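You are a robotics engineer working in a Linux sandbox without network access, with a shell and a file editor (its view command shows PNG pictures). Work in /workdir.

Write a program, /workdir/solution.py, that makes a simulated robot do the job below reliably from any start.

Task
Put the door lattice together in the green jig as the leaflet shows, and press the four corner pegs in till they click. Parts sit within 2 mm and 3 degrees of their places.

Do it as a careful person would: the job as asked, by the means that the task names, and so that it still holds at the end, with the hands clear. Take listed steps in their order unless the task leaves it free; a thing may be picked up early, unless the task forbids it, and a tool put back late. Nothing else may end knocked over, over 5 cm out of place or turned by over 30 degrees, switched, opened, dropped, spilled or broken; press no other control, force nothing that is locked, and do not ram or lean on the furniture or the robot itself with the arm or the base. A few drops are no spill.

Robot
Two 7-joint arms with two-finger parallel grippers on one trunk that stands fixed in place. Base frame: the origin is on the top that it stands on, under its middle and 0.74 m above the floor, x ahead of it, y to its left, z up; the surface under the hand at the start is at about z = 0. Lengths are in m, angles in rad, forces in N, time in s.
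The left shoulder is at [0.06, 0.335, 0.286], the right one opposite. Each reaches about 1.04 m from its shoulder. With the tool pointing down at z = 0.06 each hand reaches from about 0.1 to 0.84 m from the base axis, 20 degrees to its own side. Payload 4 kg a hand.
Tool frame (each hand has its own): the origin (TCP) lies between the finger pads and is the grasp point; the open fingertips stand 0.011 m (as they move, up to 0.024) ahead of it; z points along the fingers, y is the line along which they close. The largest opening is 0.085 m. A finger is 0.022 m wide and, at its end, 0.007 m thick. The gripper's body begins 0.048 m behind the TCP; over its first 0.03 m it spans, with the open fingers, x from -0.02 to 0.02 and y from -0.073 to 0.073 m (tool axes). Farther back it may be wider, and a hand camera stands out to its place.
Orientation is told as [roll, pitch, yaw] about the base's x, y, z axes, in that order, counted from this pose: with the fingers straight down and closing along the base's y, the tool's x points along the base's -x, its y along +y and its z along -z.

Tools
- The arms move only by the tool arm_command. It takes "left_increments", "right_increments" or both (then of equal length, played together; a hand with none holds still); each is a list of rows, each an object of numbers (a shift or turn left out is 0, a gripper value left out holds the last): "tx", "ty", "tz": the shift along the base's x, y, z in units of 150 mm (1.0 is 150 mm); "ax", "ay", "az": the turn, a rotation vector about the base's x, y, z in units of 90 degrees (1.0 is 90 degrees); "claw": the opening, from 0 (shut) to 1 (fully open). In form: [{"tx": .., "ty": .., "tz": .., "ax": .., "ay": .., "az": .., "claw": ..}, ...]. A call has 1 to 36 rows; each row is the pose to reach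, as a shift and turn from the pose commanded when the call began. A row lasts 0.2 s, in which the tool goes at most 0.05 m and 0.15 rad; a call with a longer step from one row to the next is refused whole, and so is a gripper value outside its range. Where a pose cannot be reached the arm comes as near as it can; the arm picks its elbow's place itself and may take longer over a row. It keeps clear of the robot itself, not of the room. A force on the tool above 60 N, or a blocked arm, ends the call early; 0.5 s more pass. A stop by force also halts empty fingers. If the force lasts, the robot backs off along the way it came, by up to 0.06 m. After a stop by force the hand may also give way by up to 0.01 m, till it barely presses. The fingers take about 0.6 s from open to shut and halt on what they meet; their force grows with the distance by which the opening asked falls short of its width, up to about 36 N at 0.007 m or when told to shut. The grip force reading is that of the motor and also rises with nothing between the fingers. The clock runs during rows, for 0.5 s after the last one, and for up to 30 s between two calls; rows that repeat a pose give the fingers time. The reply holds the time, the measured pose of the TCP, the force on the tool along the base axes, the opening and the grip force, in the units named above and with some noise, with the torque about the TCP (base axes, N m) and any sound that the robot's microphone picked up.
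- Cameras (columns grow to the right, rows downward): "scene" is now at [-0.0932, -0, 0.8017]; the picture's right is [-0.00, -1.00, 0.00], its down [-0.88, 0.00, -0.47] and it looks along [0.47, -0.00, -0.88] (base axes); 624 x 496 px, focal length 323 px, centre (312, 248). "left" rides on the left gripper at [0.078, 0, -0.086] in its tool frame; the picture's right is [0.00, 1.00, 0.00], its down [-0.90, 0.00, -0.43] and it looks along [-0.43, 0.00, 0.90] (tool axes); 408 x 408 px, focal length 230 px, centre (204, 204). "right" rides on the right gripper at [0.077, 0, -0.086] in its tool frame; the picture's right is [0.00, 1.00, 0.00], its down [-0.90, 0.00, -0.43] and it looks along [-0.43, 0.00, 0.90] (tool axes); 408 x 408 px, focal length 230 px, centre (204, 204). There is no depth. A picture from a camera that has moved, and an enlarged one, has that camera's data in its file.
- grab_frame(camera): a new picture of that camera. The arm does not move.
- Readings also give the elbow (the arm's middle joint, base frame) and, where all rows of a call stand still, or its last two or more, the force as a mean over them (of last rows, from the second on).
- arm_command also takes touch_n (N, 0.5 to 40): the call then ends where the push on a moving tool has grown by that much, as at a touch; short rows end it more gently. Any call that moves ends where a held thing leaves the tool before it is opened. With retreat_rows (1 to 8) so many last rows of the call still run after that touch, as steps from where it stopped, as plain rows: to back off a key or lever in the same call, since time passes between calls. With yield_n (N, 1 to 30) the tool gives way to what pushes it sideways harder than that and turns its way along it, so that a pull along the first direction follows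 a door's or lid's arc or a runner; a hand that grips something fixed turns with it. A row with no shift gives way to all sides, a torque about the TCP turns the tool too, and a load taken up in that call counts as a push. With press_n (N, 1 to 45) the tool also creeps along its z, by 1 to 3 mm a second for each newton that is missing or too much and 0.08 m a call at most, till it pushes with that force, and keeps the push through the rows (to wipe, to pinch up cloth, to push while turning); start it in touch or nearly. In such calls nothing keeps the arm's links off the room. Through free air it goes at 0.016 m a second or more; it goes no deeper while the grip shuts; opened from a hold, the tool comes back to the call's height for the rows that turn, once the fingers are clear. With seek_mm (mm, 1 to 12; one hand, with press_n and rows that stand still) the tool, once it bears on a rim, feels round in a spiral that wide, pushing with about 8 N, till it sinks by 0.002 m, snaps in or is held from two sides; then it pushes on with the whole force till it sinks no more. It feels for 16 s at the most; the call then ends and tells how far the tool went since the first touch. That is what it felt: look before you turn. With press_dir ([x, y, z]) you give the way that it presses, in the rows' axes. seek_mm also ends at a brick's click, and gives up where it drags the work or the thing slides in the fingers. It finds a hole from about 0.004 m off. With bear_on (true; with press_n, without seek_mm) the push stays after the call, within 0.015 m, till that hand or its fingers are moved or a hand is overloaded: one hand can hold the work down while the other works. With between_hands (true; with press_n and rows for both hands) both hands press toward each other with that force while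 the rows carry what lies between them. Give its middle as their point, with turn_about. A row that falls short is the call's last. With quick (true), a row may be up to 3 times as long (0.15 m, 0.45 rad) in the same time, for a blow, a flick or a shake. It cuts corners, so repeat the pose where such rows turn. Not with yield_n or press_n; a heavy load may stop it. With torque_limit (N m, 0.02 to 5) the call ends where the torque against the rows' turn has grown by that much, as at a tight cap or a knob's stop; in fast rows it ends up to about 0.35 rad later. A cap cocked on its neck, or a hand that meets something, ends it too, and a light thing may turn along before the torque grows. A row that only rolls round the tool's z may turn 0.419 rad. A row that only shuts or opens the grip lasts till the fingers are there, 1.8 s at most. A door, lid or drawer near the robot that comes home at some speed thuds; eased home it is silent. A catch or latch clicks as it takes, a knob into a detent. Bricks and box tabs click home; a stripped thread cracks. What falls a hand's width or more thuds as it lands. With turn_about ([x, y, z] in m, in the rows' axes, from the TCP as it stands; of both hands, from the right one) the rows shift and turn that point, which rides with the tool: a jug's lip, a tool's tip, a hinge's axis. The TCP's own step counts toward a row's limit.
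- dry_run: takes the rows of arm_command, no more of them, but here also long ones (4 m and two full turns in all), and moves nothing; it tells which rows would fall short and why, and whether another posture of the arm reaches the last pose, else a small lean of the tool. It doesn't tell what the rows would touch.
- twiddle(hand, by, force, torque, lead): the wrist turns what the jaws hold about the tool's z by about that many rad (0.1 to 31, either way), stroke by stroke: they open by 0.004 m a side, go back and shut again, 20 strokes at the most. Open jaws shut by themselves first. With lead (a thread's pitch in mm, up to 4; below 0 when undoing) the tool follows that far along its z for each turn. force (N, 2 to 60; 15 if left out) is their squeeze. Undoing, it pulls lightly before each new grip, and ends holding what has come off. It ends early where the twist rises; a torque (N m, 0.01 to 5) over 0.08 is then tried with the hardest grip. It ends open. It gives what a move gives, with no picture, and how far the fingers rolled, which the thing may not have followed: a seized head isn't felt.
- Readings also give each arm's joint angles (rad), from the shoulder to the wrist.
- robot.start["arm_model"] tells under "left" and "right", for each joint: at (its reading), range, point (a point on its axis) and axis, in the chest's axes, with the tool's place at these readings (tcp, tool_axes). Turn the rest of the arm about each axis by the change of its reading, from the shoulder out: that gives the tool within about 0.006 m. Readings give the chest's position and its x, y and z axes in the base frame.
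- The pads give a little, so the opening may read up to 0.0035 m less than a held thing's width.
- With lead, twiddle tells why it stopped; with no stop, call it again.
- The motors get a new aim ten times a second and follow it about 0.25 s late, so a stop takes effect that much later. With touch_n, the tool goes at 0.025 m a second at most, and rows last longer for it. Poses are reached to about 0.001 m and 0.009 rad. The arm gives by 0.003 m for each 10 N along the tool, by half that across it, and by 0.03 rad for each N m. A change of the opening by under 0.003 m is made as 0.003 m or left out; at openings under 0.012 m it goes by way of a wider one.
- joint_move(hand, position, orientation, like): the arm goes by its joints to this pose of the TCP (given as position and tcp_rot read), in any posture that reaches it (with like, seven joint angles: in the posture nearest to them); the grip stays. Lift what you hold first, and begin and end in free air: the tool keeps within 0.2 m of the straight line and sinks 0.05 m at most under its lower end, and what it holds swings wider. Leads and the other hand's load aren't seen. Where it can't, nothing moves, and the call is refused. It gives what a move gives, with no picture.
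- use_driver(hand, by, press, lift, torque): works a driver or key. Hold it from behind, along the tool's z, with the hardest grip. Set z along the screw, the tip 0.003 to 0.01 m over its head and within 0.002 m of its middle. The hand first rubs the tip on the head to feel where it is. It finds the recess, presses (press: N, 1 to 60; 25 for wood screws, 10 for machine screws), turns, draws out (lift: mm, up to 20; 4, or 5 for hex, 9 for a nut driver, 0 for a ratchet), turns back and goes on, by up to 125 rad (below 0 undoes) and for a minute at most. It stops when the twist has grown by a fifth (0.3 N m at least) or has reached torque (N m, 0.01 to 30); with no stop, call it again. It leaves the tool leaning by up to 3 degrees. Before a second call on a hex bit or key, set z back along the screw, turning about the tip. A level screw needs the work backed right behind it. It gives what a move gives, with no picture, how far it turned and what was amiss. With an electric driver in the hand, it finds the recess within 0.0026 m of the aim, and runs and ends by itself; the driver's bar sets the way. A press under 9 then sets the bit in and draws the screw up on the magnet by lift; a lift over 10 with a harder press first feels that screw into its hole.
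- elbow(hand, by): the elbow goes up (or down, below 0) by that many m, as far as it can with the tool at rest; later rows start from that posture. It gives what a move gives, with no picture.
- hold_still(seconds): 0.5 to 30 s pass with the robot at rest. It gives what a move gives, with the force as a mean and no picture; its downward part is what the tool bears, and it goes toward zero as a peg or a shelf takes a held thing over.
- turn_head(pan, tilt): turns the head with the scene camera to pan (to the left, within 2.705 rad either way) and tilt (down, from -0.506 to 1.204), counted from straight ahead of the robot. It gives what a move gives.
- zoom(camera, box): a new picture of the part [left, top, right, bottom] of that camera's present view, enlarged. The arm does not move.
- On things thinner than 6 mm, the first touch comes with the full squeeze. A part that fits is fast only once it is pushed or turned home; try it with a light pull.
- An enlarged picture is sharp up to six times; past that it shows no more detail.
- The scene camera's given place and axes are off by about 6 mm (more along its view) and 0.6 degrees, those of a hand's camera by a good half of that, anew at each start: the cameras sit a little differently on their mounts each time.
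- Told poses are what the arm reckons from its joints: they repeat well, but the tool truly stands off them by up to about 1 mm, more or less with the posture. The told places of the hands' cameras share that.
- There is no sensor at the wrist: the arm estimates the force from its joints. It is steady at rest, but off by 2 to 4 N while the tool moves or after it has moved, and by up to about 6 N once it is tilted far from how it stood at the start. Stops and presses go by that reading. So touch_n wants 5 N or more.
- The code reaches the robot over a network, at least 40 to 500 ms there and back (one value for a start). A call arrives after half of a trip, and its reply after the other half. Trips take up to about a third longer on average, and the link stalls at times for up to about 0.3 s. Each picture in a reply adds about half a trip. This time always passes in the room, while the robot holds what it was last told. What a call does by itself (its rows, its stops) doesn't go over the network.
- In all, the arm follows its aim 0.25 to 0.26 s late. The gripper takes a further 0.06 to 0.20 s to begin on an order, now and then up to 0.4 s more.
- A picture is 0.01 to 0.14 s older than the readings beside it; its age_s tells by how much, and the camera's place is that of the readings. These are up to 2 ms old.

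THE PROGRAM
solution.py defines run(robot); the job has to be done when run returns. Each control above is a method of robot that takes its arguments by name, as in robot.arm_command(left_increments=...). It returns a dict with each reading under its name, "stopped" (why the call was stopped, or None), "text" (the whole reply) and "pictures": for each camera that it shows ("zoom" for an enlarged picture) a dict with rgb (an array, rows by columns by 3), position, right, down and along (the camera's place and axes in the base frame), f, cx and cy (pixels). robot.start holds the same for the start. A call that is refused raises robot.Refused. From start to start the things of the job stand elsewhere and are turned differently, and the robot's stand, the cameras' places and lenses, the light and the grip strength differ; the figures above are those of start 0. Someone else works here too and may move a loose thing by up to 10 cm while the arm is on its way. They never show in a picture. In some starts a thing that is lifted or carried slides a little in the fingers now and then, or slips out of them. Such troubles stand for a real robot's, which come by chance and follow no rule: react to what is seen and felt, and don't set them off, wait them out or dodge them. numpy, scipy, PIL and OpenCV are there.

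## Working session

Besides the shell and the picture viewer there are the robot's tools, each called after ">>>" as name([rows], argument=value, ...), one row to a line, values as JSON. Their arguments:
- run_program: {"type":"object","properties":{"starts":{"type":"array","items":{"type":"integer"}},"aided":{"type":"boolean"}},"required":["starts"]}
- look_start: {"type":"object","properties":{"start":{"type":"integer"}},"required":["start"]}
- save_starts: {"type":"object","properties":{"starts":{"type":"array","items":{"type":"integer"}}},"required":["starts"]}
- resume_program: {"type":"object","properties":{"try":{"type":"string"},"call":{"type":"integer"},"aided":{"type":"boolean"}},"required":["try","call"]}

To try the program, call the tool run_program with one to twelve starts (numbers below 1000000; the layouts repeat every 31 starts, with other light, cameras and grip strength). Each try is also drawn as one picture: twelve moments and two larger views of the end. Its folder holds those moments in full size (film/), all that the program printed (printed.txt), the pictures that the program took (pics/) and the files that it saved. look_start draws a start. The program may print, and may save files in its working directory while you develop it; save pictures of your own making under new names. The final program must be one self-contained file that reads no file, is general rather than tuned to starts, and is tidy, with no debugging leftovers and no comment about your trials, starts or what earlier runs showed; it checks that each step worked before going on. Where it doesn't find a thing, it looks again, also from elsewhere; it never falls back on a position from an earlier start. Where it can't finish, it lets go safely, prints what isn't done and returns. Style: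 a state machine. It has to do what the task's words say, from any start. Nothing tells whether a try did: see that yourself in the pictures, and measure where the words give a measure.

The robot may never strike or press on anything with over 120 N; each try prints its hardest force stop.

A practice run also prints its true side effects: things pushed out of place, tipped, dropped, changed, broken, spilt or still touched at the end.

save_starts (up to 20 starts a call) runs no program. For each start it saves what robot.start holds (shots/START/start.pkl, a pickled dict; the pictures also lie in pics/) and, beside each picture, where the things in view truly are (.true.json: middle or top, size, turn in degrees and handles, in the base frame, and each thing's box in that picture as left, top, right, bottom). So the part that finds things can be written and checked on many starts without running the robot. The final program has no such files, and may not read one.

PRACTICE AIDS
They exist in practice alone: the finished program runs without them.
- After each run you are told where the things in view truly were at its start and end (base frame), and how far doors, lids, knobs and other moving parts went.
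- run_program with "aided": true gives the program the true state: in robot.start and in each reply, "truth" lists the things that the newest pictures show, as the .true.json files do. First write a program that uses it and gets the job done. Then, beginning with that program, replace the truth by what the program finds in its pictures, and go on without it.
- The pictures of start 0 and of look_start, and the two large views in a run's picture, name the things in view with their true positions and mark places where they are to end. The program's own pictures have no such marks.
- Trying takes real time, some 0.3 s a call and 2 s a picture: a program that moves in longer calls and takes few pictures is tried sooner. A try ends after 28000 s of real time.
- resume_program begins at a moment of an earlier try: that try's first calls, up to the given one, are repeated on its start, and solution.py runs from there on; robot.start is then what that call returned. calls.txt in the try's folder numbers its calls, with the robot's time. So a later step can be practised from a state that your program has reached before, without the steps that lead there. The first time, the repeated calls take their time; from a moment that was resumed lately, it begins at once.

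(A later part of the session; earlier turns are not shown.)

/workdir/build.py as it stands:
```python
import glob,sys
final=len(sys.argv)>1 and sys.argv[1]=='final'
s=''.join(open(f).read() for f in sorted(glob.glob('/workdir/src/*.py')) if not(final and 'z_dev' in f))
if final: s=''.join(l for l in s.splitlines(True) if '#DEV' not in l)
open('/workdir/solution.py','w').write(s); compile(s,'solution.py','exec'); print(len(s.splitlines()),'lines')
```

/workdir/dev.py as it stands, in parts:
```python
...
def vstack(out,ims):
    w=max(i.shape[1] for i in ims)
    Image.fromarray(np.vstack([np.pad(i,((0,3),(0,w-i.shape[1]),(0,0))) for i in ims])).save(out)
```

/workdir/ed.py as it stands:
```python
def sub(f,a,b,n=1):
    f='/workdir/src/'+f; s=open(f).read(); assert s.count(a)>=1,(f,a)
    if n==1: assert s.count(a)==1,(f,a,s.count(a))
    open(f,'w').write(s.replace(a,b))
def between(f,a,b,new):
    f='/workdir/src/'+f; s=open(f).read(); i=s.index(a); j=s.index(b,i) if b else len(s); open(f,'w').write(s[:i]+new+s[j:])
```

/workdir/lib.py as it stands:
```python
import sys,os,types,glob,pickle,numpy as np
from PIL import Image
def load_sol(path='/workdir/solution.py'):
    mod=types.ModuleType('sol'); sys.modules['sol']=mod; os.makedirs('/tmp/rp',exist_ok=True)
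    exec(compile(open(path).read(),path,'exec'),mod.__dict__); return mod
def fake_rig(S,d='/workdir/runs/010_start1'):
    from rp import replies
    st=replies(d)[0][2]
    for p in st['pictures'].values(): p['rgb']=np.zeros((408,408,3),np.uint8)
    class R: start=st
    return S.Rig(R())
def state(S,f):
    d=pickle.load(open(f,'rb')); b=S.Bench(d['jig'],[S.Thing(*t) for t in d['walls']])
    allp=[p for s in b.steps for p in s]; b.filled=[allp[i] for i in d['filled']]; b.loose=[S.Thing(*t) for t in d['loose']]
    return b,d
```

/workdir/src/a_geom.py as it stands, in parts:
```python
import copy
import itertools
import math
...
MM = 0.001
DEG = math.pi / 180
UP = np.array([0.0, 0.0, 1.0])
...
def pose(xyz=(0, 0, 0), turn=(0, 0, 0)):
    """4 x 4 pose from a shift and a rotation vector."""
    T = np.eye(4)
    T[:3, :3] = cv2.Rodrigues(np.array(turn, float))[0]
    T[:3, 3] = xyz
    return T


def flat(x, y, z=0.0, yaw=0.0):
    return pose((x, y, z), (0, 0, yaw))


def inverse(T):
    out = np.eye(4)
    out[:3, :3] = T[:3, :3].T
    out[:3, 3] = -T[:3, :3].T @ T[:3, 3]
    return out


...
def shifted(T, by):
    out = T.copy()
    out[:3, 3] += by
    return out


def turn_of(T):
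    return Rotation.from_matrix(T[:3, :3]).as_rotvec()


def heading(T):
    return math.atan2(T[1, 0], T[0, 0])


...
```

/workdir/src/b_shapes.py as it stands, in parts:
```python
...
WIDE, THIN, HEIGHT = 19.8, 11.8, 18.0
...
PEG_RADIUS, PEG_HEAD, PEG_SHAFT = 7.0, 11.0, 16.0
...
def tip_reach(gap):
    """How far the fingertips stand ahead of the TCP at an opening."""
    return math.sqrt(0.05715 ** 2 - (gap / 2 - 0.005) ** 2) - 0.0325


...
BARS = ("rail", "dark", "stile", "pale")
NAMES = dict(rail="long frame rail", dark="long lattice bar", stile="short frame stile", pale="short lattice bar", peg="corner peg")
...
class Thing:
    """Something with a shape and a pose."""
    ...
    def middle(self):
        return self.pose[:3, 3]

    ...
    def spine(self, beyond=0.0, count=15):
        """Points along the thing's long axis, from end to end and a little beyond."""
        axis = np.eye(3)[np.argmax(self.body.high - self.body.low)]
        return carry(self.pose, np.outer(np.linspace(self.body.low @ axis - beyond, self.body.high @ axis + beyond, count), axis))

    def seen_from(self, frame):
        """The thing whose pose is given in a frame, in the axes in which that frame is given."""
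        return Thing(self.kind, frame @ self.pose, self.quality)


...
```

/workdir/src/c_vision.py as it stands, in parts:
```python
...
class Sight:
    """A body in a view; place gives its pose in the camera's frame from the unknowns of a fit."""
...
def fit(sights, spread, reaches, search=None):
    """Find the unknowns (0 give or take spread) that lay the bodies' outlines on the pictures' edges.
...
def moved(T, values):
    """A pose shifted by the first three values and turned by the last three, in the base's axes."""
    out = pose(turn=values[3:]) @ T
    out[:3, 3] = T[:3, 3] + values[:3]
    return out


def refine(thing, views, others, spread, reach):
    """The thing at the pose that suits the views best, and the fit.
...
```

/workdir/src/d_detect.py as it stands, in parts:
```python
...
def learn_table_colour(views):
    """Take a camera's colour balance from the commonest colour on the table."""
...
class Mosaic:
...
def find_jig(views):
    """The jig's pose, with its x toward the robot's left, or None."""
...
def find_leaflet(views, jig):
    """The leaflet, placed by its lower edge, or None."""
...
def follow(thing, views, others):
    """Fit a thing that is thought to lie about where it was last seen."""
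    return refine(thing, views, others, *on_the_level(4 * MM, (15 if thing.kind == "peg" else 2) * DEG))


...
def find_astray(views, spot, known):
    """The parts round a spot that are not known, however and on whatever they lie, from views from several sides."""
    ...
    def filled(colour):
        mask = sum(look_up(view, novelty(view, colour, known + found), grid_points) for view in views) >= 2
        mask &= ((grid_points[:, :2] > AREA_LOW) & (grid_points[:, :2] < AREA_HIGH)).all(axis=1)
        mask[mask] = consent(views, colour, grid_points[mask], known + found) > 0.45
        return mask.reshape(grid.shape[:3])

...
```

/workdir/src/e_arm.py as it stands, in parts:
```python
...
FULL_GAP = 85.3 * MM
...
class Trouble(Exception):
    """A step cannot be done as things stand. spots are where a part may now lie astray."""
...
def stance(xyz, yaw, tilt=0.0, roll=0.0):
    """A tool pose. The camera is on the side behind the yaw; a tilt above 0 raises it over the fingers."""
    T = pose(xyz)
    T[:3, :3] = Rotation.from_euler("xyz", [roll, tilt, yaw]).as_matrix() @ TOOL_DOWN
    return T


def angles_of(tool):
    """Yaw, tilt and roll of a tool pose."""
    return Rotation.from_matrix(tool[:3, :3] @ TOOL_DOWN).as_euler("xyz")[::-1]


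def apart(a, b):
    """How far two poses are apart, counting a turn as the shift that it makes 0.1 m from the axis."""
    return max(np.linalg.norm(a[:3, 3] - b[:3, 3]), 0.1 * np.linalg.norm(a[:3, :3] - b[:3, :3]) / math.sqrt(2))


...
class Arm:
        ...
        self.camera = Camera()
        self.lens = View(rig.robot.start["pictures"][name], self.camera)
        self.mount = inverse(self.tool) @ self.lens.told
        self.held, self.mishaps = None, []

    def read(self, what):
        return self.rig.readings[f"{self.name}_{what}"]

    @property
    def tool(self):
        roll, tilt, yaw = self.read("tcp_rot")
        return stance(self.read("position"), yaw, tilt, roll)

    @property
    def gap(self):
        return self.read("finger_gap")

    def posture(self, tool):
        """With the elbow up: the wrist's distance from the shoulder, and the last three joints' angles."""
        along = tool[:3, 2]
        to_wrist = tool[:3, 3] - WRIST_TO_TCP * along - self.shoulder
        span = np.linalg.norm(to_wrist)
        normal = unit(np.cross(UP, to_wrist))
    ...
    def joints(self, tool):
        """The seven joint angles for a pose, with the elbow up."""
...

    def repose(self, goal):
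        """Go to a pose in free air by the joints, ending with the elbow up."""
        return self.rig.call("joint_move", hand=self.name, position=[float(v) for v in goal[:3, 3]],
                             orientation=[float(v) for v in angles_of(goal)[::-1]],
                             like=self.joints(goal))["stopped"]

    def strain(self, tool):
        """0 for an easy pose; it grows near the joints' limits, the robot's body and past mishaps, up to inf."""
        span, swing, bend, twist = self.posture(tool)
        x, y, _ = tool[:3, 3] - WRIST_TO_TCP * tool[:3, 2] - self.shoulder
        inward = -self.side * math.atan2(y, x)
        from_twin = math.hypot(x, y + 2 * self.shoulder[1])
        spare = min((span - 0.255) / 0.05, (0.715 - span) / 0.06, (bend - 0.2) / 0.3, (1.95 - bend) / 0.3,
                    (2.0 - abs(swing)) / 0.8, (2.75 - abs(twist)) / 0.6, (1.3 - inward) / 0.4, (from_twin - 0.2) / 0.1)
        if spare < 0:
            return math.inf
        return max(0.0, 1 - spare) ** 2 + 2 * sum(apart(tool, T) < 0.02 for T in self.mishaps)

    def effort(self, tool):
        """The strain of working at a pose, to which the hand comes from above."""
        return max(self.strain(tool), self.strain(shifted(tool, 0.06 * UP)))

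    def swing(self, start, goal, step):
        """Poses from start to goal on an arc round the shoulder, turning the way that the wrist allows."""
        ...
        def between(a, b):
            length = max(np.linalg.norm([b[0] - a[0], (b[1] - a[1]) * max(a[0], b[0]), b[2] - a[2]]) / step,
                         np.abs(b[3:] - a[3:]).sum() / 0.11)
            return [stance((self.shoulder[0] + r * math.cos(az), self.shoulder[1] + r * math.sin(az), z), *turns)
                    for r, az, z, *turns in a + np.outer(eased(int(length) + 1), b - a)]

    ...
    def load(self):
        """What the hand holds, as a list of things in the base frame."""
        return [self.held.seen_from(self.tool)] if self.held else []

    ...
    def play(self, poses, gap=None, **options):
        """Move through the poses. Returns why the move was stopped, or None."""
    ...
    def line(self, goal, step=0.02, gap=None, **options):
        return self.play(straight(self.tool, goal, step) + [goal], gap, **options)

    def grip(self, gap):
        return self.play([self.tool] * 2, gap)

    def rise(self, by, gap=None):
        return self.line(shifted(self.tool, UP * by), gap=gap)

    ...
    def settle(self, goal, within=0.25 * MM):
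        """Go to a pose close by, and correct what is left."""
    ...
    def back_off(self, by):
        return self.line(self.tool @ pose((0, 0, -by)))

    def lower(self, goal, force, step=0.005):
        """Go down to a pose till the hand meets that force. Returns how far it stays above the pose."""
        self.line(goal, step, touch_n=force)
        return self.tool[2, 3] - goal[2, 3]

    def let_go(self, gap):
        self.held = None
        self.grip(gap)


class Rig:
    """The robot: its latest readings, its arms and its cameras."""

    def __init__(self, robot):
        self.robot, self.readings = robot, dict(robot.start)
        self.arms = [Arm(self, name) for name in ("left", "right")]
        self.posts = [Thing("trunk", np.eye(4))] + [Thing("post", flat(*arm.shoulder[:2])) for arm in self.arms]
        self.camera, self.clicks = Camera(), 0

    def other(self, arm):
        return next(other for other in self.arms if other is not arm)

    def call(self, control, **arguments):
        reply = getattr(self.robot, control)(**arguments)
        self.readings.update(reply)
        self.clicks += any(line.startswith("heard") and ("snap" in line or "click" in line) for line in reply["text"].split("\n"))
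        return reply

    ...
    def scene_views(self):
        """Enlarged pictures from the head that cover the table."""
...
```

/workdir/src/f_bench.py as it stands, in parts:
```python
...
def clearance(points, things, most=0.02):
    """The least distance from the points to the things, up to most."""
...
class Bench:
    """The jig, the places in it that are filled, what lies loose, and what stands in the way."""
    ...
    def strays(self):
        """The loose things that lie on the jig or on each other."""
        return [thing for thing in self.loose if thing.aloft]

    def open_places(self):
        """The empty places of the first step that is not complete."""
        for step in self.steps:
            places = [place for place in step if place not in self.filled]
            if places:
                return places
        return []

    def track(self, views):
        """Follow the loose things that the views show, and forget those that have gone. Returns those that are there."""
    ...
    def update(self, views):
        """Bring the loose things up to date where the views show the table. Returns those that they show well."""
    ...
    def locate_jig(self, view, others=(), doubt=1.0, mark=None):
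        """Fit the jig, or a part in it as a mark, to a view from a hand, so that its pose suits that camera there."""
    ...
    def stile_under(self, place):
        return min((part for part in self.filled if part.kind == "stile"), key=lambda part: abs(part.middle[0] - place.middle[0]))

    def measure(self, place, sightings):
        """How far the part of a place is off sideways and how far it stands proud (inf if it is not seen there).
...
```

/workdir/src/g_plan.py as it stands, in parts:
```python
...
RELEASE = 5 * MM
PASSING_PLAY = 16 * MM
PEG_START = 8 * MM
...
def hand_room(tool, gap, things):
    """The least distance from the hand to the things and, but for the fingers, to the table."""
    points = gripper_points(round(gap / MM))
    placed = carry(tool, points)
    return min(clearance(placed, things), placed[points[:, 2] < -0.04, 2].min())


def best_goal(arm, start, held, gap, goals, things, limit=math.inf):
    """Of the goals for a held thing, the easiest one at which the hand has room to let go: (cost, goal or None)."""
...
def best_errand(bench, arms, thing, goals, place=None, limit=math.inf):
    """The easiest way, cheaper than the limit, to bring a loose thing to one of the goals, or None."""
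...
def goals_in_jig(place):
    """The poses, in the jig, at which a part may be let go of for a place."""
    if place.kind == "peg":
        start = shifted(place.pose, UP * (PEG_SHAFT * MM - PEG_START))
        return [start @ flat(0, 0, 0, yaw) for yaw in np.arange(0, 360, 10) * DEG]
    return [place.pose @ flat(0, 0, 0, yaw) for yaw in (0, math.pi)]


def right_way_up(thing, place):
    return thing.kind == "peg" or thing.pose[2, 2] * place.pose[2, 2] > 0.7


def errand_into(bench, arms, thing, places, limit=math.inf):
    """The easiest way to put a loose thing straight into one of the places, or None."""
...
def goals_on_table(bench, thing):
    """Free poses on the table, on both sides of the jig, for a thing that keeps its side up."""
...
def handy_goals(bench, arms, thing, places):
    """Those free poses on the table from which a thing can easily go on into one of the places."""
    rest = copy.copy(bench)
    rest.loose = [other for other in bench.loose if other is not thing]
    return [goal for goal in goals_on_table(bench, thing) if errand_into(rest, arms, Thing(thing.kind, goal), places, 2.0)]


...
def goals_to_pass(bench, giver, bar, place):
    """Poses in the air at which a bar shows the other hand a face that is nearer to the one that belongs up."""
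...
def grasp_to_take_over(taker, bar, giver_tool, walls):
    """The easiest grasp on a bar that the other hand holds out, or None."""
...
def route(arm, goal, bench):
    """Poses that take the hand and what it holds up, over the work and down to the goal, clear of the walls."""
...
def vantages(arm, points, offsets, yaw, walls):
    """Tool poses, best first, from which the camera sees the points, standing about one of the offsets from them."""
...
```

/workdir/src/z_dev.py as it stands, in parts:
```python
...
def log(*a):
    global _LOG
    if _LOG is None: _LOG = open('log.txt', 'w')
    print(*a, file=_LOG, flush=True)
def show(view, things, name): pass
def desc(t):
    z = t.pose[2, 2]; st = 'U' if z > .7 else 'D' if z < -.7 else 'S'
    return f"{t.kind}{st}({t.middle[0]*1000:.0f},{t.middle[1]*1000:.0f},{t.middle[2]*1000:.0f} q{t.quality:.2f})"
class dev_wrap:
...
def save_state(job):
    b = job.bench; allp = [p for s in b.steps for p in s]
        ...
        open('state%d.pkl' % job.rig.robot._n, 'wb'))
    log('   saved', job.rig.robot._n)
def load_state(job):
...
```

```bash
cd /workdir && cat > src/h_job.py <<'E'


# ---------------------------------------------------------------- the job

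MOST_TRIES = 20
HEAD_POSES = ((0.0, 1.086), (0.0, 0.9), (0.35, 1.0), (-0.35, 1.0))
CALIBRATION_POSES = ((200, 0, 0.1, 0.22), (110, 20, 0.12, 0.2), (20, 0, -0.06, 0.22), (60, 0, -0.08, 0.12))
SEARCH_SPOTS = [np.array([x, side * y, 0]) for x, y in ((0.2, 0.5), (0.42, 0.45), (0.5, 0.15), (0.2, 0.17), (0.02, 0.55))
                for side in (-1, 1)]


class Job:
    """The state machine: each state is a method that returns the next state, or None at the end."""

    def __init__(self, robot):
        self.rig = Rig(robot)
        self.arm, self.bench, self.setup = self.rig.arms[0], None, self.prepare
        self.errand = self.deliver = self.place = self.goal = self.gripped = None
        self.first_views, self.confirmed, self.suspects, self.searches = [], [], [], None
        self.tries = self.presses = 0

    def run(self):
        state = self.prepare
        state = load_state(self) or state  #DEV
        while state:
            log('STATE', state.__name__, 't %.0f' % self.rig.readings['t'], 'tries', self.tries)  #DEV
            try:
                state = state()
            except (Trouble, self.rig.robot.Refused) as trouble:
                print(f"Setback: {trouble}")
                log('TROUBLE', trouble)  #DEV
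                self.suspects += getattr(trouble, "spots", [])
                self.tries += 1
                state = self.recover if self.tries <= MOST_TRIES else self.finish

    # -- moves and looks

    def park(self, arm):
        if apart(arm.tool, arm.parking) > 0.02:
            self.travel(arm, arm.parking, FULL_GAP, alone=False)
            if abs(arm.read("joint angles")[2]) > 0.3:
                arm.repose(arm.parking)

    def travel(self, arm, goal, gap=None, alone=True):
        """Take a hand to a pose in free air; if it is to work alone, the other one is parked first."""
        if alone:
            self.park(self.rig.other(arm))
        poses = route(arm, goal, self.bench)
        dev_drop(self, arm, poses)  #DEV
        stopped = arm.play(poses, gap) if poses else "no way leads there"
        log('   travel', arm.name, goal[:3, 3] * 1000, angles_of(goal) / DEG, len(poses or []), 'miss %.1f' % (apart(arm.tool, goal) * 1000), stopped)  #DEV
        if stopped or apart(arm.tool, goal) > 4 * MM:
            arm.mishaps.append(goal)
            raise Trouble(f"the {arm.name} hand did not get to its pose ({stopped or 'out of reach'})")

    def look(self, points, offsets, yaw, first=None):
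        """A picture of the points by a hand that can see them all, as a list that is empty if neither can."""
        first = first or self.arm
        for arm in (first, self.rig.other(first)):
            for tool in itertools.islice(vantages(arm, points, offsets, yaw, self.bench.walls), 6):
                self.park(self.rig.other(arm))
                if route(arm, tool, self.bench):
                    self.travel(arm, tool, FULL_GAP)
                    return [arm.view()]
        return []

    def look_at_patch(self, spot, half, offsets):
        arm = max(self.rig.arms, key=lambda arm: arm.side * spot[1])
        patch = [(spot[0] + dx, spot[1] + dy, 0) for dx in (-half, half) for dy in (-half, half)]
        return self.look(patch, np.array(offsets), arm.side * 150 * DEG, arm)

    def sight_lattice(self, points, across):
        """Views of points of the lattice from two sides, each with the jig's pose in it."""
        sightings = []
        for side in (1, -1):
            for view in self.look(points, [0.2 * UP + side * 0.11 * across], angles_of(self.arm.tool)[0]):
                if self.bench.locate_jig(view):
                    sightings.append((view, self.bench.jig))
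        return sightings

    def tool_goal(self, lift=0.0):
        return shifted(self.bench.jig @ self.goal @ inverse(self.arm.held.pose), UP * lift)

    def easiest(self, goals):
        """The goal to which the working hand can bring what it holds most easily, or None."""
        arm = self.arm
        return best_goal(arm, arm.tool, arm.held, arm.gap, goals, self.bench.everything)[1]

    def measure_held(self, view):
        """Fit the held part to a view from its hand. False if it has slid too far to go on with."""
        arm, start = self.arm, self.gripped
        into = inverse(view.eye) @ arm.tool
        sight = Sight(view, start.body, lambda values: into @ moved(start.pose, values), self.bench.built)
        free = fit([sight], [4 * MM, 1.5 * MM, 3 * MM, 0.01, 0.06, 0.015], (8 * MM, 4 * MM, 2 * MM, MM))
        spread = [MM, 1.5 * MM, MM, 0.01, 0.04, 0.01] if start.kind == "peg" else [4 * MM, 1.5 * MM, 0.4 * MM, 0.005, 0.005, 0.015]
        result = fit([sight], spread, (6 * MM, 3 * MM, 1.5 * MM, 0.8 * MM))
        log('   free', free.values * 1000, free.doubt * 1000, '%.2f' % free.support, free.count)  #DEV
        log('   held', result.values * 1000, result.doubt * 1000, '%.2f' % result.support, result.count)  #DEV
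        slid = abs(free.values[2]) > 4 * MM or abs(free.values[4]) > (0.15 if start.kind == "peg" else 0.06)
        arm.held = Thing(start.kind, moved(start.pose, free.values if slid else result.values))
        show(view, arm.load, 'held')  #DEV
        return not slid and result.support > 0.6 and result.doubt[0] < MM

    def on_top(self, point):
        """The easiest pose with the shut fingertips on a point."""
        yaw = angles_of(self.arm.tool)[0]
        tools = {turn: stance(point + UP * tip_reach(0), yaw + turn * DEG) for turn in (0, 30, -30, 60, -60, 90, -90, 180)}
        return tools[min(tools, key=lambda turn: self.arm.effort(tools[turn]) + abs(turn) / 200)]

    def tops(self, place):
        """The points at which a part that is in its place can be pressed."""
        part = place.seen_from(self.bench.jig)
        return [part.middle + UP * PEG_HEAD * MM] if part.kind == "peg" else part.spine(-0.044, 2) + UP * HEIGHT / 2 * MM

    def press_down(self, place, forces):
        """Press a part with the shut fingertips, with one force after the other till it clicks."""
        arm, clicks = self.arm, self.rig.clicks
        for point in self.tops(place):
            tool = self.on_top(point)
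            self.travel(arm, shifted(tool, UP * 0.02), 0.0)
            for force in forces:
                if self.rig.clicks == clicks:
                    above = arm.lower(shifted(tool, -0.03 * UP), force, 0.003) - 0.03
                    log('   press', force, above * 1000, (arm.tool[:3, 3] - tool[:3, 3]) * 1000, arm.read('contact_force'), self.rig.clicks)  #DEV
            arm.line(shifted(tool, UP * 0.045))

    def succeed(self):
        self.tries, self.searches = 0, None
        for arm in self.rig.arms:
            arm.mishaps.clear()
        return self.choose

    # -- states: getting to know the table

    def prepare(self):
        """Clear the head's view, and find the jig and the leaflet."""
        for arm in self.rig.arms:
            arm.repose(arm.parking)
        for pan, tilt in HEAD_POSES:
            self.rig.call("turn_head", pan=pan, tilt=tilt)
            self.first_views = self.rig.scene_views()
            learn_table_colour(self.first_views)
            jig = find_jig(self.first_views)
            leaflet = jig is not None and find_leaflet(self.first_views, jig)
            if leaflet:
                self.bench, self.setup = Bench(jig, self.rig.posts + [leaflet]), self.calibrate
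                return self.calibrate
        raise Trouble("the jig and the leaflet were not found")

    def calibrate(self):
        """Learn from the jig how each camera sits on its mount."""
        bench = self.bench
        for arm in self.rig.arms:
            views = []
            for yaw, tilt, aside, height in CALIBRATION_POSES:
                tool = stance(bench.jig[:3, 3] + [0, arm.side * aside, height], arm.side * yaw * DEG, tilt * DEG)
                self.park(self.rig.other(arm))
                if route(arm, tool, bench):
                    self.travel(arm, tool, FULL_GAP)
                    views.append(arm.view())
            if len(views) < 2:
                raise Trouble(f"the {arm.name} hand cannot get over the jig")
            learn_table_colour(views)
            jig, result = calibrate(views, bench.jig)
            log('   calib', jig[:3, 3] * 1000, '%.4f' % heading(jig), result.values[:6] * 1000, result.doubt * 1000, result.support)  #DEV
            if result.support < 0.5:
                raise Trouble(f"the {arm.name} camera does not show the jig clearly")
            bench.jig = jig
        calibrate(self.first_views, bench.jig, hold_jig=True)
        bench.update(self.first_views)
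        log('   loose', *map(desc, bench.loose))  #DEV
        self.setup = None
        return self.choose

    def survey(self):
        """Look over the whole table from the head."""
        for arm in self.rig.arms:
            self.park(arm)
        views = self.rig.scene_views()
        self.bench.update(views)
        self.confirmed = []
        log('   loose', *map(desc, self.bench.loose))  #DEV
        for view in views: show(view, self.bench.loose, 'survey')  #DEV
        return self.choose

    def search(self):
        """A part is missing: look from the head, then with the hands at one patch of the table after the other."""
        if self.searches is None:
            self.searches = [(spot, False) for spot in SEARCH_SPOTS] + [(spot, True) for spot in [self.bench.jig[:3, 3]] + SEARCH_SPOTS]
            return self.survey
        if not self.searches:
            print(f"No {NAMES[self.bench.open_places()[0].kind]} was found that can be taken.")
            return self.finish
        spot, from_all_sides = self.searches.pop(0)
        if from_all_sides:
            self.suspects.append(spot)
            return self.comb
        views = self.look_at_patch(spot, 0.1, [(0.05, 0, 0.3), (0.15, 0, 0.3)])
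        self.confirmed = self.bench.update(views) if views else []
        log('   seen', *map(desc, self.confirmed))  #DEV
        for view in views: show(view, self.bench.loose, 'search')  #DEV
        return self.choose

    def comb(self):
        """Look from four sides at a spot where a part may lie astray."""
        bench, spot = self.bench, self.suspects.pop(0)
        views = [view for dx, dy in ((1, 0), (0, 1), (-1, 0), (0, -1))
                 for view in self.look_at_patch(spot, 0.11, [(0.1 * dx, 0.11 * dy, 0.27)])]
        if len(views) > 1:
            bench.track(views)
            self.confirmed = find_astray(views, spot, bench.everything)
            bench.loose += self.confirmed
            log('   astray', spot * 1000, len(views), *map(desc, self.confirmed))  #DEV
            for view in views: show(view, bench.loose, 'comb')  #DEV
            self.suspects = [other for other in self.suspects if not self.confirmed and math.dist(other[:2], spot[:2]) > 0.08]
        return self.choose

    # -- states: fetching a part

    def ways_to_fetch(self, parts, places):
        """Errands, each with the state that follows the grip, that bring a part in: straight, or by way of the table."""
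        bench, arms = self.bench, self.rig.arms
        ways = [(errand, self.carry) for thing in parts if (errand := errand_into(bench, arms, thing, places))]
        if not any(errand.cost < 3 for errand, _ in ways):
            for thing in parts:
                if errand := best_errand(bench, arms, thing, handy_goals(bench, arms, thing, places)):
                    errand.cost += 2.5
                    ways.append((errand, self.lay_down))
        return ways

    def ways_to_turn(self, bars, place):
        """Errands that turn a bar which has the wrong side up by passing it from hand to hand."""
        ways = []
        for bar, arm in itertools.product(bars, self.rig.arms):
            if not right_way_up(bar, place):
                if errand := best_errand(self.bench, [arm], bar, goals_to_pass(self.bench, arm, bar, place)):
                    errand.cost += 4 * abs(bar.pose[2, 2])
                    ways.append((errand, self.hand_over))
        return ways

    def choose(self):
        """Pick the next part, the hand and the grasp. Whatever lies astray is dealt with first."""
        save_state(self)  #DEV
        bench, strays = self.bench, self.bench.strays
        places = [place for k, place in enumerate(bench.open_places()) if k == 0 or place.kind == "peg"]
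        if self.tries > MOST_TRIES:
            return self.finish
        if self.suspects:
            return self.comb
        if strays:
            ways = self.ways_to_fetch(strays, places) if len(strays) == 1 else []
            if not ways and (errand := best_errand(bench, self.rig.arms, strays[0], goals_on_table(bench, strays[0]))):
                ways = [(errand, self.lay_down)]
        elif places:
            parts = [thing for thing in bench.loose if thing.kind == places[0].kind]
            ways = self.ways_to_fetch(parts, places)
            if not ways and (len(parts) >= bench.wanted.count(places[0].kind) or self.searches == []):
                ways = self.ways_to_turn(parts, places[0])
        else:
            return self.inspect
        if not ways:
            return self.open_up if strays else self.search
        self.errand, self.deliver = min(ways, key=lambda way: way[0].cost - (way[0].thing in self.confirmed))
        self.arm, self.place = self.errand.arm, self.errand.place
        log('   errand', self.arm.name, desc(self.errand.thing), self.deliver.__name__, self.place and self.place.middle * 1000, 'cost %.2f open %.0f' % (self.errand.cost, self.errand.opening * 1000), angles_of(self.errand.grasp.tool) / DEG, (inverse(self.errand.grasp.tool) @ self.errand.thing.pose)[:3, 3] * 1000)  #DEV
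        return self.take if self.errand.thing in self.confirmed else self.approach

    def open_up(self):
        """The fingers have no room round a stray: have a lattice bar beside it taken out, or leave it be."""
        bench, stray = self.bench, self.bench.strays[0]
        bars, bare = [place for place in bench.filled if place in bench.steps[3] + bench.steps[4]], copy.copy(bench)
        bare.filled = [place for place in bench.filled if place not in bars]
        if bars and best_errand(bare, self.rig.arms, stray, goals_on_table(bench, stray)):
            bar = min(bars, key=lambda bar: (bar.kind == "pale", clearance(stray.corners, [bar.seen_from(bench.jig)], 1.0)))
            bench.filled.remove(bar)
            bench.loose.append(bar.seen_from(bench.jig))
        else:
            print(f"A {NAMES[stray.kind]} lies where it cannot be taken.")
            bench.loose.remove(stray)
            bench.walls.append(stray)
        return self.choose

    def approach(self):
        """Look at the chosen part and its neighbours, a bar from its side."""
        self.tries += 1
        thing = self.errand.thing
        aside = np.cross(UP, thing.pose[:3, 0]) * 0.1 if thing.kind in BARS else flat(0, 0, 0, self.tries)[:3, 0] * 0.02
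        height = UP * (0.24 + 0.03 * (self.tries % 3))
        views = self.look(thing.spine(0.015), [height + aside, height - aside], angles_of(self.errand.grasp.tool)[0])
        self.confirmed = self.bench.update(views) if views else [thing]
        if thing.aloft and not any(other.aloft for other in self.confirmed):
            self.suspects.append(thing.middle)
        log('   seen', *map(desc, self.confirmed))  #DEV
        for view in views: show(view, self.bench.loose, 'approach')  #DEV
        return self.choose

    def take(self):
        """Look once more from just above the part, go down round it and grip it."""
        arm, errand, thing, self.confirmed = self.arm, self.errand, self.errand.thing, []
        others = [other for other in self.bench.everything if other is not thing]
        up = thing.upward if thing.kind in BARS else UP
        self.travel(arm, shifted(errand.grasp.tool, up * 0.03), errand.opening)
        view = arm.view(thing.corners)
        fresh, result = follow(thing, [view], others)
        log('   pre', result.values * 1000, result.doubt * 1000, '%.2f' % result.support, result.count)  #DEV
        show(view, [fresh], 'take')  #DEV
        if result.support < 0.6 or (self.place and result.doubt[:2].max() > MM):
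            return self.approach
        tool = fresh.pose @ inverse(thing.pose) @ errand.grasp.tool
        arm.settle(shifted(tool, up * 0.018), 0.5 * MM)
        above = arm.lower(tool, 10)
        log('   down', above * 1000, apart(arm.tool, tool) * 1000, arm.read('contact_force'))  #DEV
        if above < 2 * MM and arm.take(fresh, errand.grasp.width, errand.opening):
            self.bench.loose.remove(thing)
            self.gripped = arm.held
            return self.deliver
        arm.mishaps.append(tool)
        arm.rise(0.04)
        return self.approach

    def hand_over(self):
        """Hold the bar out aslant, and have the other hand take it by its other two faces."""
        bench, giver, taker = self.bench, self.arm, self.rig.other(self.arm)
        goal = self.easiest(goals_to_pass(bench, giver, giver.upright_load, bench.open_places()[0]))
        if goal is None:
            return self.lay_down
        self.travel(giver, goal @ inverse(giver.held.pose))
        grasp = grasp_to_take_over(taker, giver.load[0], giver.tool, bench.everything)
        if grasp is None:
            return self.lay_down
        opening = grasp.width + PASSING_PLAY
        self.travel(taker, grasp.tool @ pose((0, 0, -0.05)), opening, alone=False)
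        view = taker.view()
        bar, result = refine(giver.load[0], [view], giver.outfit[:1], [5 * MM, 2 * MM, 2 * MM, 0.01, 0.04, 0.04], 9 * MM)
        log('   pass', result.values * 1000, result.doubt * 1000, '%.2f' % result.support, result.count)  #DEV
        show(view, [bar], 'pass')  #DEV
        tool = bar.pose @ inverse(giver.load[0].pose) @ grasp.tool
        if result.support > 0.5 and not taker.line(tool, 0.008, touch_n=12) and taker.take(bar, grasp.width, opening):
            giver.let_go(giver.gap + PASSING_PLAY)
            giver.back_off(0.06)
            self.arm = taker
        else:
            taker.back_off(0.06)
        return self.lay_down

    def lay_down(self):
        """Lay the held part on a free spot of the table, to take it afresh from there."""
        arm, bench, thing = self.arm, self.bench, self.arm.upright_load
        goal = self.easiest(handy_goals(bench, self.rig.arms, thing, bench.open_places()))
        if goal is None:
            goal = self.easiest([goal for goal in goals_on_table(bench, thing) if goal[0, 3] > 0.27])
        if goal is None:
            raise Trouble("there is no free spot on the table")
        tool = goal @ inverse(arm.held.pose)
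        self.travel(arm, shifted(tool, UP * 0.03))
        above = arm.lower(shifted(tool, -4 * MM * UP), 7)
        log('   laid', above * 1000, arm.read('contact_force'))  #DEV
        bench.loose.append(Thing(thing.kind, goal))
        arm.let_go(arm.gap + 2 * RELEASE)
        arm.rise(0.04)
        if above > 0.012:
            self.suspects.append(goal[:3, 3])
        return self.choose

    # -- states: putting a part in

    def carry(self):
        """Bring the part high over its place, and see how it and the jig stand to the hand's camera."""
        arm, bench, place = self.arm, self.bench, self.place
        goal = self.easiest([bench.jig @ goal for goal in goals_in_jig(place)])
        if goal is None:
            return self.lay_down
        self.goal = inverse(bench.jig) @ goal
        self.travel(arm, self.tool_goal(0.065 if place.kind in BARS else 0.045))
        view = arm.view() if place.kind in BARS else self.view_of_hole()
        if not self.measure_held(view):
            return self.lay_down
        bench.locate_jig(view, arm.load, mark=bench.stile_under(place) if place.kind == "peg" else None)
        return self.seat if place.kind in BARS else self.insert

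    def seat(self):
        """Aim from just above the place, lower the bar into its notches and let go."""
        arm = self.arm
        if hand_room(self.tool_goal(), arm.gap + RELEASE, self.bench.built) < MM:
            return self.lay_down
        arm.settle(self.tool_goal(0.026), MM)
        view = arm.view()
        if not self.measure_held(view):
            return self.lay_down
        self.bench.locate_jig(view, arm.load, 0.25)
        arm.settle(self.tool_goal(0.022))
        for sway in (0.8 * MM, 1.4 * MM, 2 * MM, 0):
            above = arm.lower(self.tool_goal(-3 * MM), 12) - 3 * MM
            log('   seat', above * 1000, (arm.tool[:3, 3] - self.tool_goal()[:3, 3]) * 1000, arm.read('contact_force'), arm.read('wrist_torque'))  #DEV
            if above < 1.5 * MM or not sway:
                break
            # The bar rides on a chamfer: circle with a light push till it slips in.
            arm.play([shifted(self.tool_goal(above - 4 * MM), sway * flat(0, 0, 0, turn)[:3, 0])
                      for turn in np.arange(12) * 60 * DEG] + [self.tool_goal(above - 2 * MM)])
        if above > 4 * MM:
            arm.rise(0.04)
            raise Trouble(f"a {NAMES[self.place.kind]} does not go into its place", [arm.load[0].middle])
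        arm.let_go(arm.gap + RELEASE)
        self.bench.filled.append(self.place)
        self.presses = 0
        arm.rise(0.04)
        return self.check

    def check(self):
        """See from both sides that the bar lies flush in its place; press it down if it stands proud."""
        place, placed = self.place, self.place.seen_from(self.bench.jig)
        aside, proud = self.bench.measure(place, self.sight_lattice(placed.spine(0.01), np.cross(UP, placed.pose[:3, 0])))
        if aside < 2.5 * MM and proud < (2.2 if self.presses else 1.5) * MM:
            return self.succeed()
        if aside < 2.5 * MM and proud < 0.01 and self.presses < 2:
            self.presses += 1
            self.press_down(place, [10 + 10 * self.presses])
            return self.check
        self.bench.filled.remove(place)
        raise Trouble(f"a {NAMES[place.kind]} does not lie in its place", [placed.middle])

    def view_of_hole(self):
        parts = self.arm.load + [self.place.seen_from(self.bench.jig)]
        return self.arm.view(np.vstack([part.corners for part in parts]))

    def insert(self):
        """Aim the peg's tip at its hole, start it in and let go."""
        arm, bench = self.arm, self.bench

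        def depth():
            return PEG_START - (arm.tool[2, 3] - self.tool_goal()[2, 3])

        arm.settle(self.tool_goal(PEG_START + 0.014), 0.5 * MM)
        bench.locate_jig(self.view_of_hole(), arm.load, 0.5, bench.stile_under(self.place))
        arm.settle(self.tool_goal(PEG_START + 3 * MM))
        arm.lower(self.tool_goal(), 7, 0.003)
        log('   insert', depth() * 1000, (arm.tool[:3, 3] - self.tool_goal()[:3, 3]) * 1000, arm.read('contact_force'))  #DEV
        if depth() < 2 * MM:
            arm.play([arm.tool] * 3, press_n=8, seek_mm=3, press_dir=[0, 0, -1])
            log('   seek', depth() * 1000, arm.rig.readings['stopped'])  #DEV
        for force in (12, 18):
            if 2 * MM < depth() < 6 * MM:
                arm.lower(shifted(arm.tool, UP * (depth() - PEG_START - 4 * MM)), force, 0.002)
                log('   deeper', depth() * 1000, (arm.tool[:3, 3] - self.tool_goal()[:3, 3]) * 1000, arm.read('contact_force'))  #DEV
        if depth() < 4 * MM:
            arm.rise(0.03)
            raise Trouble("a peg does not go into its hole")
        arm.let_go(arm.gap + RELEASE)
        bench.filled.append(self.place)
        arm.rise(0.04)
        return self.press_peg

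    def press_peg(self):
        """Press the peg, harder and harder, till it clicks and is seen to be home."""
        arm, bench, place, clicks = self.arm, self.bench, self.place, self.rig.clicks
        self.travel(arm, shifted(self.on_top(self.tops(place)[0]), UP * 0.045), 0.0)
        for forces in ((14, 28, 40), (40, None), ()):
            view = self.view_of_hole()
            bench.locate_jig(view, mark=bench.stile_under(place))
            aside, proud = bench.measure(place, [(view, bench.jig)])
            if proud < 1.8 * MM and (self.rig.clicks > clicks or not forces):
                return self.succeed()
            if aside > 2.5 * MM or not forces:
                break
            self.press_down(place, forces)
        bench.filled.remove(place)
        raise Trouble("a peg is not home in its hole", self.tops(place))

    # -- states: mishaps and the end

    def recover(self):
        """Get the hands clear and empty, and look again."""
        for arm in self.rig.arms:
            if arm.tool[2, 3] < 0.09:
                arm.rise(0.04)
            if arm.held:
                self.arm = arm
                return self.lay_down
        return self.setup or (self.comb if self.suspects else self.survey)

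    def faults(self):
        """The filled places whose parts are not seen to be home, from four sides."""
        jig = self.bench.jig
        corners = carry(jig, [(x, y, 0.03) for x in (-0.14, 0.14) for y in (-0.11, 0.11)])
        sightings = self.sight_lattice(corners, jig[:3, 0]) + self.sight_lattice(corners, jig[:3, 1])
        return [place for place in self.bench.filled if max(self.bench.measure(place, sightings)) > 2.2 * MM]

    def inspect(self):
        """Look over the finished lattice, and press down what stands proud."""
        faults = self.faults()
        for place in faults:
            self.press_down(place, [30])
        for place in faults and self.faults():
            self.bench.filled.remove(place)
        return self.finish

    def finish(self):
        """Let go safely, clear the hands, and tell what is not done."""
        for arm in sorted(self.rig.arms, key=lambda arm: not arm.held):
            with contextlib.suppress(Trouble, self.rig.robot.Refused):
                if arm.held:
                    arm.lower(shifted(arm.tool, -UP * (arm.load[0].corners[:, 2].min() + 3 * MM)), 7)
                    arm.let_go(arm.gap + RELEASE)
                    arm.rise(0.05)
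                if self.bench:
                    self.park(arm)
        wanted = (self.bench or Bench(None, [])).wanted
        if wanted:
            print("Not in place:", ", ".join(f"{wanted.count(kind)} x {NAMES[kind]}" for kind in dict.fromkeys(wanted)))
        else:
            print("The lattice is together and its pegs are home.")
        self.rig.scene_views()  #DEV


def run(robot):
    robot = dev_wrap(robot)  #DEV
    Job(robot).run()
E
python3 - <<'E'
from ed import *
sub('a_geom.py','import copy\n','import contextlib\nimport copy\n')
f='e_arm.py'
between(f,'    def repose(','    def strain(','''    def repose(self, goal):
        """Go to a pose in free air by the joints, ending with the elbow up; failing that, on an arc."""
        try:
            self.rig.call("joint_move", hand=self.name, position=[float(v) for v in goal[:3, 3]],
                          orientation=[float(v) for v in angles_of(goal)[::-1]], like=self.joints(goal))
        except self.rig.robot.Refused:
            self.play(self.swing(self.tool, goal, 0.035))

''')
sub(f,'''    @property
    def outfit(self):''','''    @property
    def upright_load(self):
        """The held thing as it would be turned with the hand straight down."""
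        return self.held.seen_from(stance((0, 0, 0), 0))

    @property
    def outfit(self):''')
between(f,'    def lower(','class Rig','''    def lower(self, goal, force, step=0.005):
        """Go down to a pose till the hand meets that force (None: the arm's own limit). Returns how far it stays above."""
        self.line(goal, step, **({"touch_n": force} if force else {}))
        return self.tool[2, 3] - goal[2, 3]

    def take(self, thing, width, opening):
        """Shut the fingers on a thing; open them again if they do not find its width."""
        self.grip(0)
        log('   grip', self.gap * 1000, self.read('grasp_force'), self.read('contact_force'))  #DEV
        if abs(self.gap - width + MM) < 3 * MM:
            self.held = thing.seen_from(inverse(self.tool))
        else:
            self.grip(opening)
        return self.held is not None

    def let_go(self, gap):
        self.held = None
        self.grip(gap)


''')
f='f_bench.py'
sub(f,'''        """The loose things that lie on the jig or on each other."""
        return [thing for thing in self.loose if thing.aloft]
''','''        """The loose things that lie on the jig or on each other, the highest first."""
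        return sorted((thing for thing in self.loose if thing.aloft), key=lambda thing: -thing.middle[2])

    @property
    def wanted(self):
        """The kinds of all the parts that are not in yet."""
        return [place.kind for step in self.steps for place in step if place not in self.filled]
''')
open('/workdir/src/z_dev.py','a').write('''DROP_RATE = 0.0
DROP_KINDS = ('rail', 'dark', 'stile', 'pale', 'peg')
_drops = dict(rng=None, n=0)
def dev_drop(job, arm, poses):
    if not (DROP_RATE and arm.held and poses and len(poses) > 8 and arm.held.kind in DROP_KINDS): return
    if _drops['rng'] is None: _drops['rng'] = np.random.default_rng(int(job.rig.robot.start['left_position'][0] * 1e4) + int(job.rig.robot.start['right_position'][2] * 1e4))
    rng = _drops['rng']; u, v = rng.random(2)
    if u > DROP_RATE / (1 + job.tries // 3): return
    k = int(3 + v * (min(len(poses), 30) - 4)); base = arm.tool; rows = []
    for i, T in enumerate(poses[:k + 2]):
        turn = turn_of(T @ inverse(base))
        if np.linalg.norm(turn) > 2.9: break
        rows.append(dict(zip(("tx", "ty", "tz", "ax", "ay", "az"), map(float, [*(T[:3, 3] - base[:3, 3]) / 0.15, *turn / (math.pi / 2)]))))
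    rows[-3]['claw'] = float((arm.gap + 0.004 + 0.008 * rng.random()) / FULL_GAP)
    job.rig.call('arm_command', **{f'{arm.name}_increments': rows}); log('   DEVDROP', arm.held.kind, arm.load[0].middle * 1000)
    arm.grip(0); raise Trouble('dev drop kept')
''')
E
python3 build.py
cat > t4.py <<'E'
from lib import *
import time
S=load_sol(); rig=fake_rig(S); np.set_printoptions(precision=2,suppress=True,linewidth=250)
job=S.Job(rig.robot)
import glob
for run in ('010_start1','010_start2'):
  for f in sorted(glob.glob(f'/workdir/runs/{run}/state*.pkl'),key=lambda f:int(f.split('state')[-1][:-4]))[::5]:
    job.bench,d=state(S,f); job.confirmed=[]; t=time.time()
    S.save_state=lambda j:None; S.log=print
    st=job.choose(); print(f.split('/')[-1],st.__name__,'%.1fs'%(time.time()-t))
E
cd /tmp/rp && PYTHONPATH=/workdir python3 /workdir/t4.py
```

```text
2105 linesTraceback (most recent call last):
  File "/workdir/t4.py", line 3, in <module>
    S=load_sol(); rig=fake_rig(S); np.set_printoptions(precision=2,suppress=True,linewidth=250)
  File "/workdir/lib.py", line 5, in load_sol
    exec(compile(open(path).read(),path,'exec'),mod.__dict__); return mod
    ~~~~^^^^^^^^^^^^^^^^^^^^^^^^^^^^^^^^^^^^^^^^^^^^^^^^^^^^^
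  File "/workdir/solution.py", line 8, in <module>
    import cv2
ModuleNotFoundError: No module named 'cv2'
```

```bash
cd /workdir && python3 t4.py
```

```text
   errand right railU(361,204,9 q1.00) carry [  0. -88.  21.] cost 0.51 open 32 [-176.03    0.     -0.  ] [-42.     0.    20.44]
state28.pkl approach 0.1s
   errand left darkU(272,439,9 q1.00) carry [ 0.  0. 21.] cost 1.06 open 24 [-178.96  -15.     -0.  ] [-45.59   0.    35.66]
state83.pkl approach 0.1s
   errand right stileU(216,-193,9 q1.00) carry [-118.    0.   21.] cost 0.68 open 32 [170.29 -15.    -0.  ] [-22.41   0.    29.25]
state134.pkl approach 0.1s
   errand right paleU(363,-444,9 q1.00) carry [24.  0. 21.] cost 0.41 open 24 [-175.95   -0.      0.  ] [-24.    -0.    20.64]
state182.pkl approach 0.3s
   errand right paleU(327,-335,9 q1.00) carry [-72.   0.  21.] cost 0.64 open 24 [179.99 -15.    -0.  ] [-22.41   0.    29.45]
state235.pkl approach 0.1s
   errand left darkD(334,394,9 q1.00) carry [ 0. 44. 21.] cost 0.92 open 24 [178.08  -0.     0.  ] [-48.     0.    20.64]
state299.pkl approach 0.1s
   errand right pegS(517,-52,7 q1.00) carry [118.  88.  30.] cost 0.50 open 26 [-17.63 -20.     0.  ] [-5.17  0.   23.8 ]
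state344.pkl approach 1.1s
   errand right pegS(390,-240,7 q1.00) carry [118. -88.  30.] cost 0.71 open 26 [120. -20.  -0.] [-5.17 -0.   23.8 ]
state412.pkl approach 0.5s
   errand right pegS(389,-239,7 q1.00) carry [118. -88.  30.] cost 0.71 open 26 [122.39 -20.     0.  ] [-5.17  0.   23.8 ]
state442.pkl approach 0.4s
   errand right pegS(390,-240,7 q1.00) carry [118. -88.  30.] cost 0.71 open 26 [120. -20.  -0.] [-5.17 -0.   23.8 ]
state482.pkl approach 0.5s
   errand left railU(429,271,9 q1.00) carry [  0. -88.  21.] cost 0.42 open 32 [-171.83    0.     -0.  ] [-42.     0.    20.44]
state27.pkl approach 0.1s
   errand left darkU(356,359,9 q1.00) carry [ 0.  0. 21.] cost 0.68 open 24 [-175.84   -0.      0.  ] [-42.     0.    20.64]
state79.pkl approach 0.1s
   errand left paleU(297,-265,9 q1.00) carry [72.  0. 21.] cost 0.58 open 24 [179.44   0.     0.  ] [-24.     0.    20.64]
state146.pkl approach 0.4s
   errand left paleU(310,-180,9 q1.00) carry [24.  0. 21.] cost 0.33 open 24 [180.   0.   0.] [-24.     0.    20.64]
state194.pkl approach 0.3s
   errand right paleU(302,-510,9 q1.00) carry [-72.   0.  21.] cost 0.66 open 24 [-168.75  -15.     -0.  ] [-22.41   0.    29.45]
state245.pkl approach 0.1s
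   errand left darkD(314,443,9 q1.00) carry [ 0. 44. 21.] cost 0.91 open 24 [-177.36   -0.      0.  ] [-48.     0.    20.64]
state297.pkl approach 0.1s
   errand right pegS(390,-200,7 q1.00) carry [118.  88.  30.] cost 0.42 open 26 [-60. -20.  -0.] [-5.17  0.   23.8 ]
state355.pkl approach 1.3s
   errand right pegS(506,53,7 q1.00) carry [-118.  -88.   30.] cost 0.71 open 26 [132.31 -20.     0.  ] [-5.17  0.   23.8 ]
state431.pkl approach 0.4s
   errand right pegS(390,-180,7 q1.00) lay_down None cost 2.51 open 26 [120. -20.   0.] [ 5.17  0.   20.03]
state500.pkl approach 2.2s
   errand right pegS(392,-180,7 q1.00) lay_down None cost 2.51 open 26 [122.28 -20.    -0.  ] [ 5.17  0.   20.03]
state529.pkl approach 2.2s
   errand right pegS(390,-180,7 q1.00) lay_down None cost 2.51 open 26 [120. -20.   0.] [ 5.17  0.   20.03]
state568.pkl approach 2.2s
```

```bash
cd /workdir && sed -i 's/^DROP_RATE = .*/DROP_RATE = 0.4/' src/z_dev.py && python3 build.py
```

```text
2105 lines
```

>>> run_program(starts=[3,4,5,6], aided=true)

```text
start 3: the program ran to its end; ended at 1059 s after 580 calls; force stops 0; side effects: none; picture: runs/011_start3/film.png
truly, at the start (base frame, m): 
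truly, at the end (base frame, m): long frame rail middle [0.438, 0.05, 0.021], turned -90.0 degrees; long frame rail middle [0.262, 0.05, 0.021], turned -90.0 degrees; long lattice bar middle [0.35, 0.05, 0.021], turned -90.0 degrees; long lattice bar middle [0.394, 0.05, 0.021], turned -90.0 degrees; long lattice bar middle [0.306, 0.05, 0.021], turned -90.0 degrees; short frame stile middle [0.35, 0.168, 0.021], turned 0.0 degrees; short frame stile middle [0.35, -0.068, 0.021], turned 0.0 degrees; short lattice bar middle [0.35, -0.022, 0.021], turned 0.0 degrees; short lattice bar middle [0.35, 0.074, 0.021], turned 0.0 degrees; short lattice bar middle [0.35, 0.026, 0.021], turned -180.0 degrees; short lattice bar middle [0.35, 0.122, 0.021], turned 0.0 degrees; corner peg middle [0.438, 0.168, 0.028], turned -55.0 degrees; corner peg middle [0.262, 0.168, 0.028], turned -19.0 degrees; corner peg middle [0.262, -0.068, 0.028], turned -10.0 degrees; corner peg middle [0.438, -0.067, 0.027], turned 110.0 degrees
Setback: a short lattice bar slipped out of the fingers
Setback: a short lattice bar slipped out of the fingers
Setback: a short lattice bar slipped out of the fingers
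Setback: a short lattice bar slipped out of the fingers
Setback: a short lattice bar slipped out of the fingers
Setback: a long lattice bar slipped out of the fingers
The lattice is together and its pegs are home.

start 4: the program ran to its end; ended at 2365 s after 861 calls; force stops 0; side effects: none; picture: runs/011_start4/film.png
truly, at the start (base frame, m): 
truly, at the end (base frame, m): long frame rail middle [0.438, 0.05, 0.021], turned -90.0 degrees; long frame rail middle [0.262, 0.05, 0.021], turned 90.0 degrees; long lattice bar middle [0.35, 0.05, 0.021], turned -90.0 degrees; long lattice bar middle [0.394, 0.05, 0.021], turned -90.0 degrees; long lattice bar middle [0.306, 0.05, 0.021], turned -90.0 degrees; short frame stile middle [0.351, 0.168, 0.021], turned 0.0 degrees; short frame stile middle [0.35, -0.068, 0.021], turned 0.0 degrees; short lattice bar middle [0.35, 0.122, 0.021], turned 0.0 degrees; short lattice bar middle [0.35, 0.026, 0.021], turned 0.0 degrees; short lattice bar middle [0.35, 0.074, 0.021], turned 0.0 degrees; short lattice bar middle [0.35, -0.022, 0.021], turned -180.0 degrees
Setback: a long frame rail slipped out of the fingers
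Setback: a long frame rail slipped out of the fingers
Setback: a long frame rail slipped out of the fingers
Setback: a long lattice bar slipped out of the fingers
Setback: a short frame stile slipped out of the fingers
Setback: a short lattice bar slipped out of the fingers
Setback: a corner peg slipped out of the fingers
No corner peg was found that can be taken.
Not in place: 1 x corner peg

start 5: the program ran to its end; ended at 1109 s after 434 calls; force stops 0; side effects: none; picture: runs/011_start5/film.png
truly, at the start (base frame, m): 
truly, at the end (base frame, m): 
Setback: a long frame rail slipped out of the fingers
Setback: a long frame rail slipped out of the fingers
Setback: a long frame rail slipped out of the fingers
Setback: a short lattice bar slipped out of the fingers
Setback: a short lattice bar slipped out of the fingers
Setback: a short lattice bar slipped out of the fingers
Not in place: 3 x short lattice bar, 2 x long lattice bar, 4 x corner peg

start 6: the program ran to its end; ended at 755 s after 372 calls; force stops 0; side effects: none; picture: runs/011_start6/film.png
truly, at the start (base frame, m): 
truly, at the end (base frame, m): 
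Setback: a long frame rail slipped out of the fingers
Setback: a long frame rail slipped out of the fingers
Setback: a long lattice bar slipped out of the fingers
Setback: a long lattice bar slipped out of the fingers
Setback: a long lattice bar slipped out of the fingers
Setback: a long lattice bar slipped out of the fingers
Setback: a long lattice bar slipped out of the fingers
Setback: a short lattice bar slipped out of the fingers
Setback: the right hand did not get to its pose (out of reach)
Setback: the right hand did not get to its pose (out of reach)
Setback: the right hand did not get to its pose (out of reach)
Setback: the right hand did not get to its pose (out of reach)
Setback: the right hand did not get to its pose (out of reach)
Setback: the right hand did not get to its pose (out of reach)
Setback: the right hand did not get to its pose (out of reach)
Setback: the right hand did not get to its pose (out of reach)
Setback: the right hand did not get to its pose (out of reach)
Setback: the right hand did not get to its pose (out of reach)
Setback: the right hand did not get to its pose (out of reach)
Setback: the right hand did not get to its pose (out of reach)
Setback: the right hand did not get to its pose (out of reach)
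Setback: the right hand did not get to its pose (out of reach)
Setback: the right hand did not get to its pose (out of reach)
Setback: the right hand did not get to its pose (out of reach)
Setback: the right hand did not get to its pose (out of reach)
Setback: the right hand did not get to its pose (out of reach)
Setback: the right hand did not get to its pose (out of reach)
Not in place: 4 x short lattice bar, 2 x long lattice bar, 4 x corner peg
```

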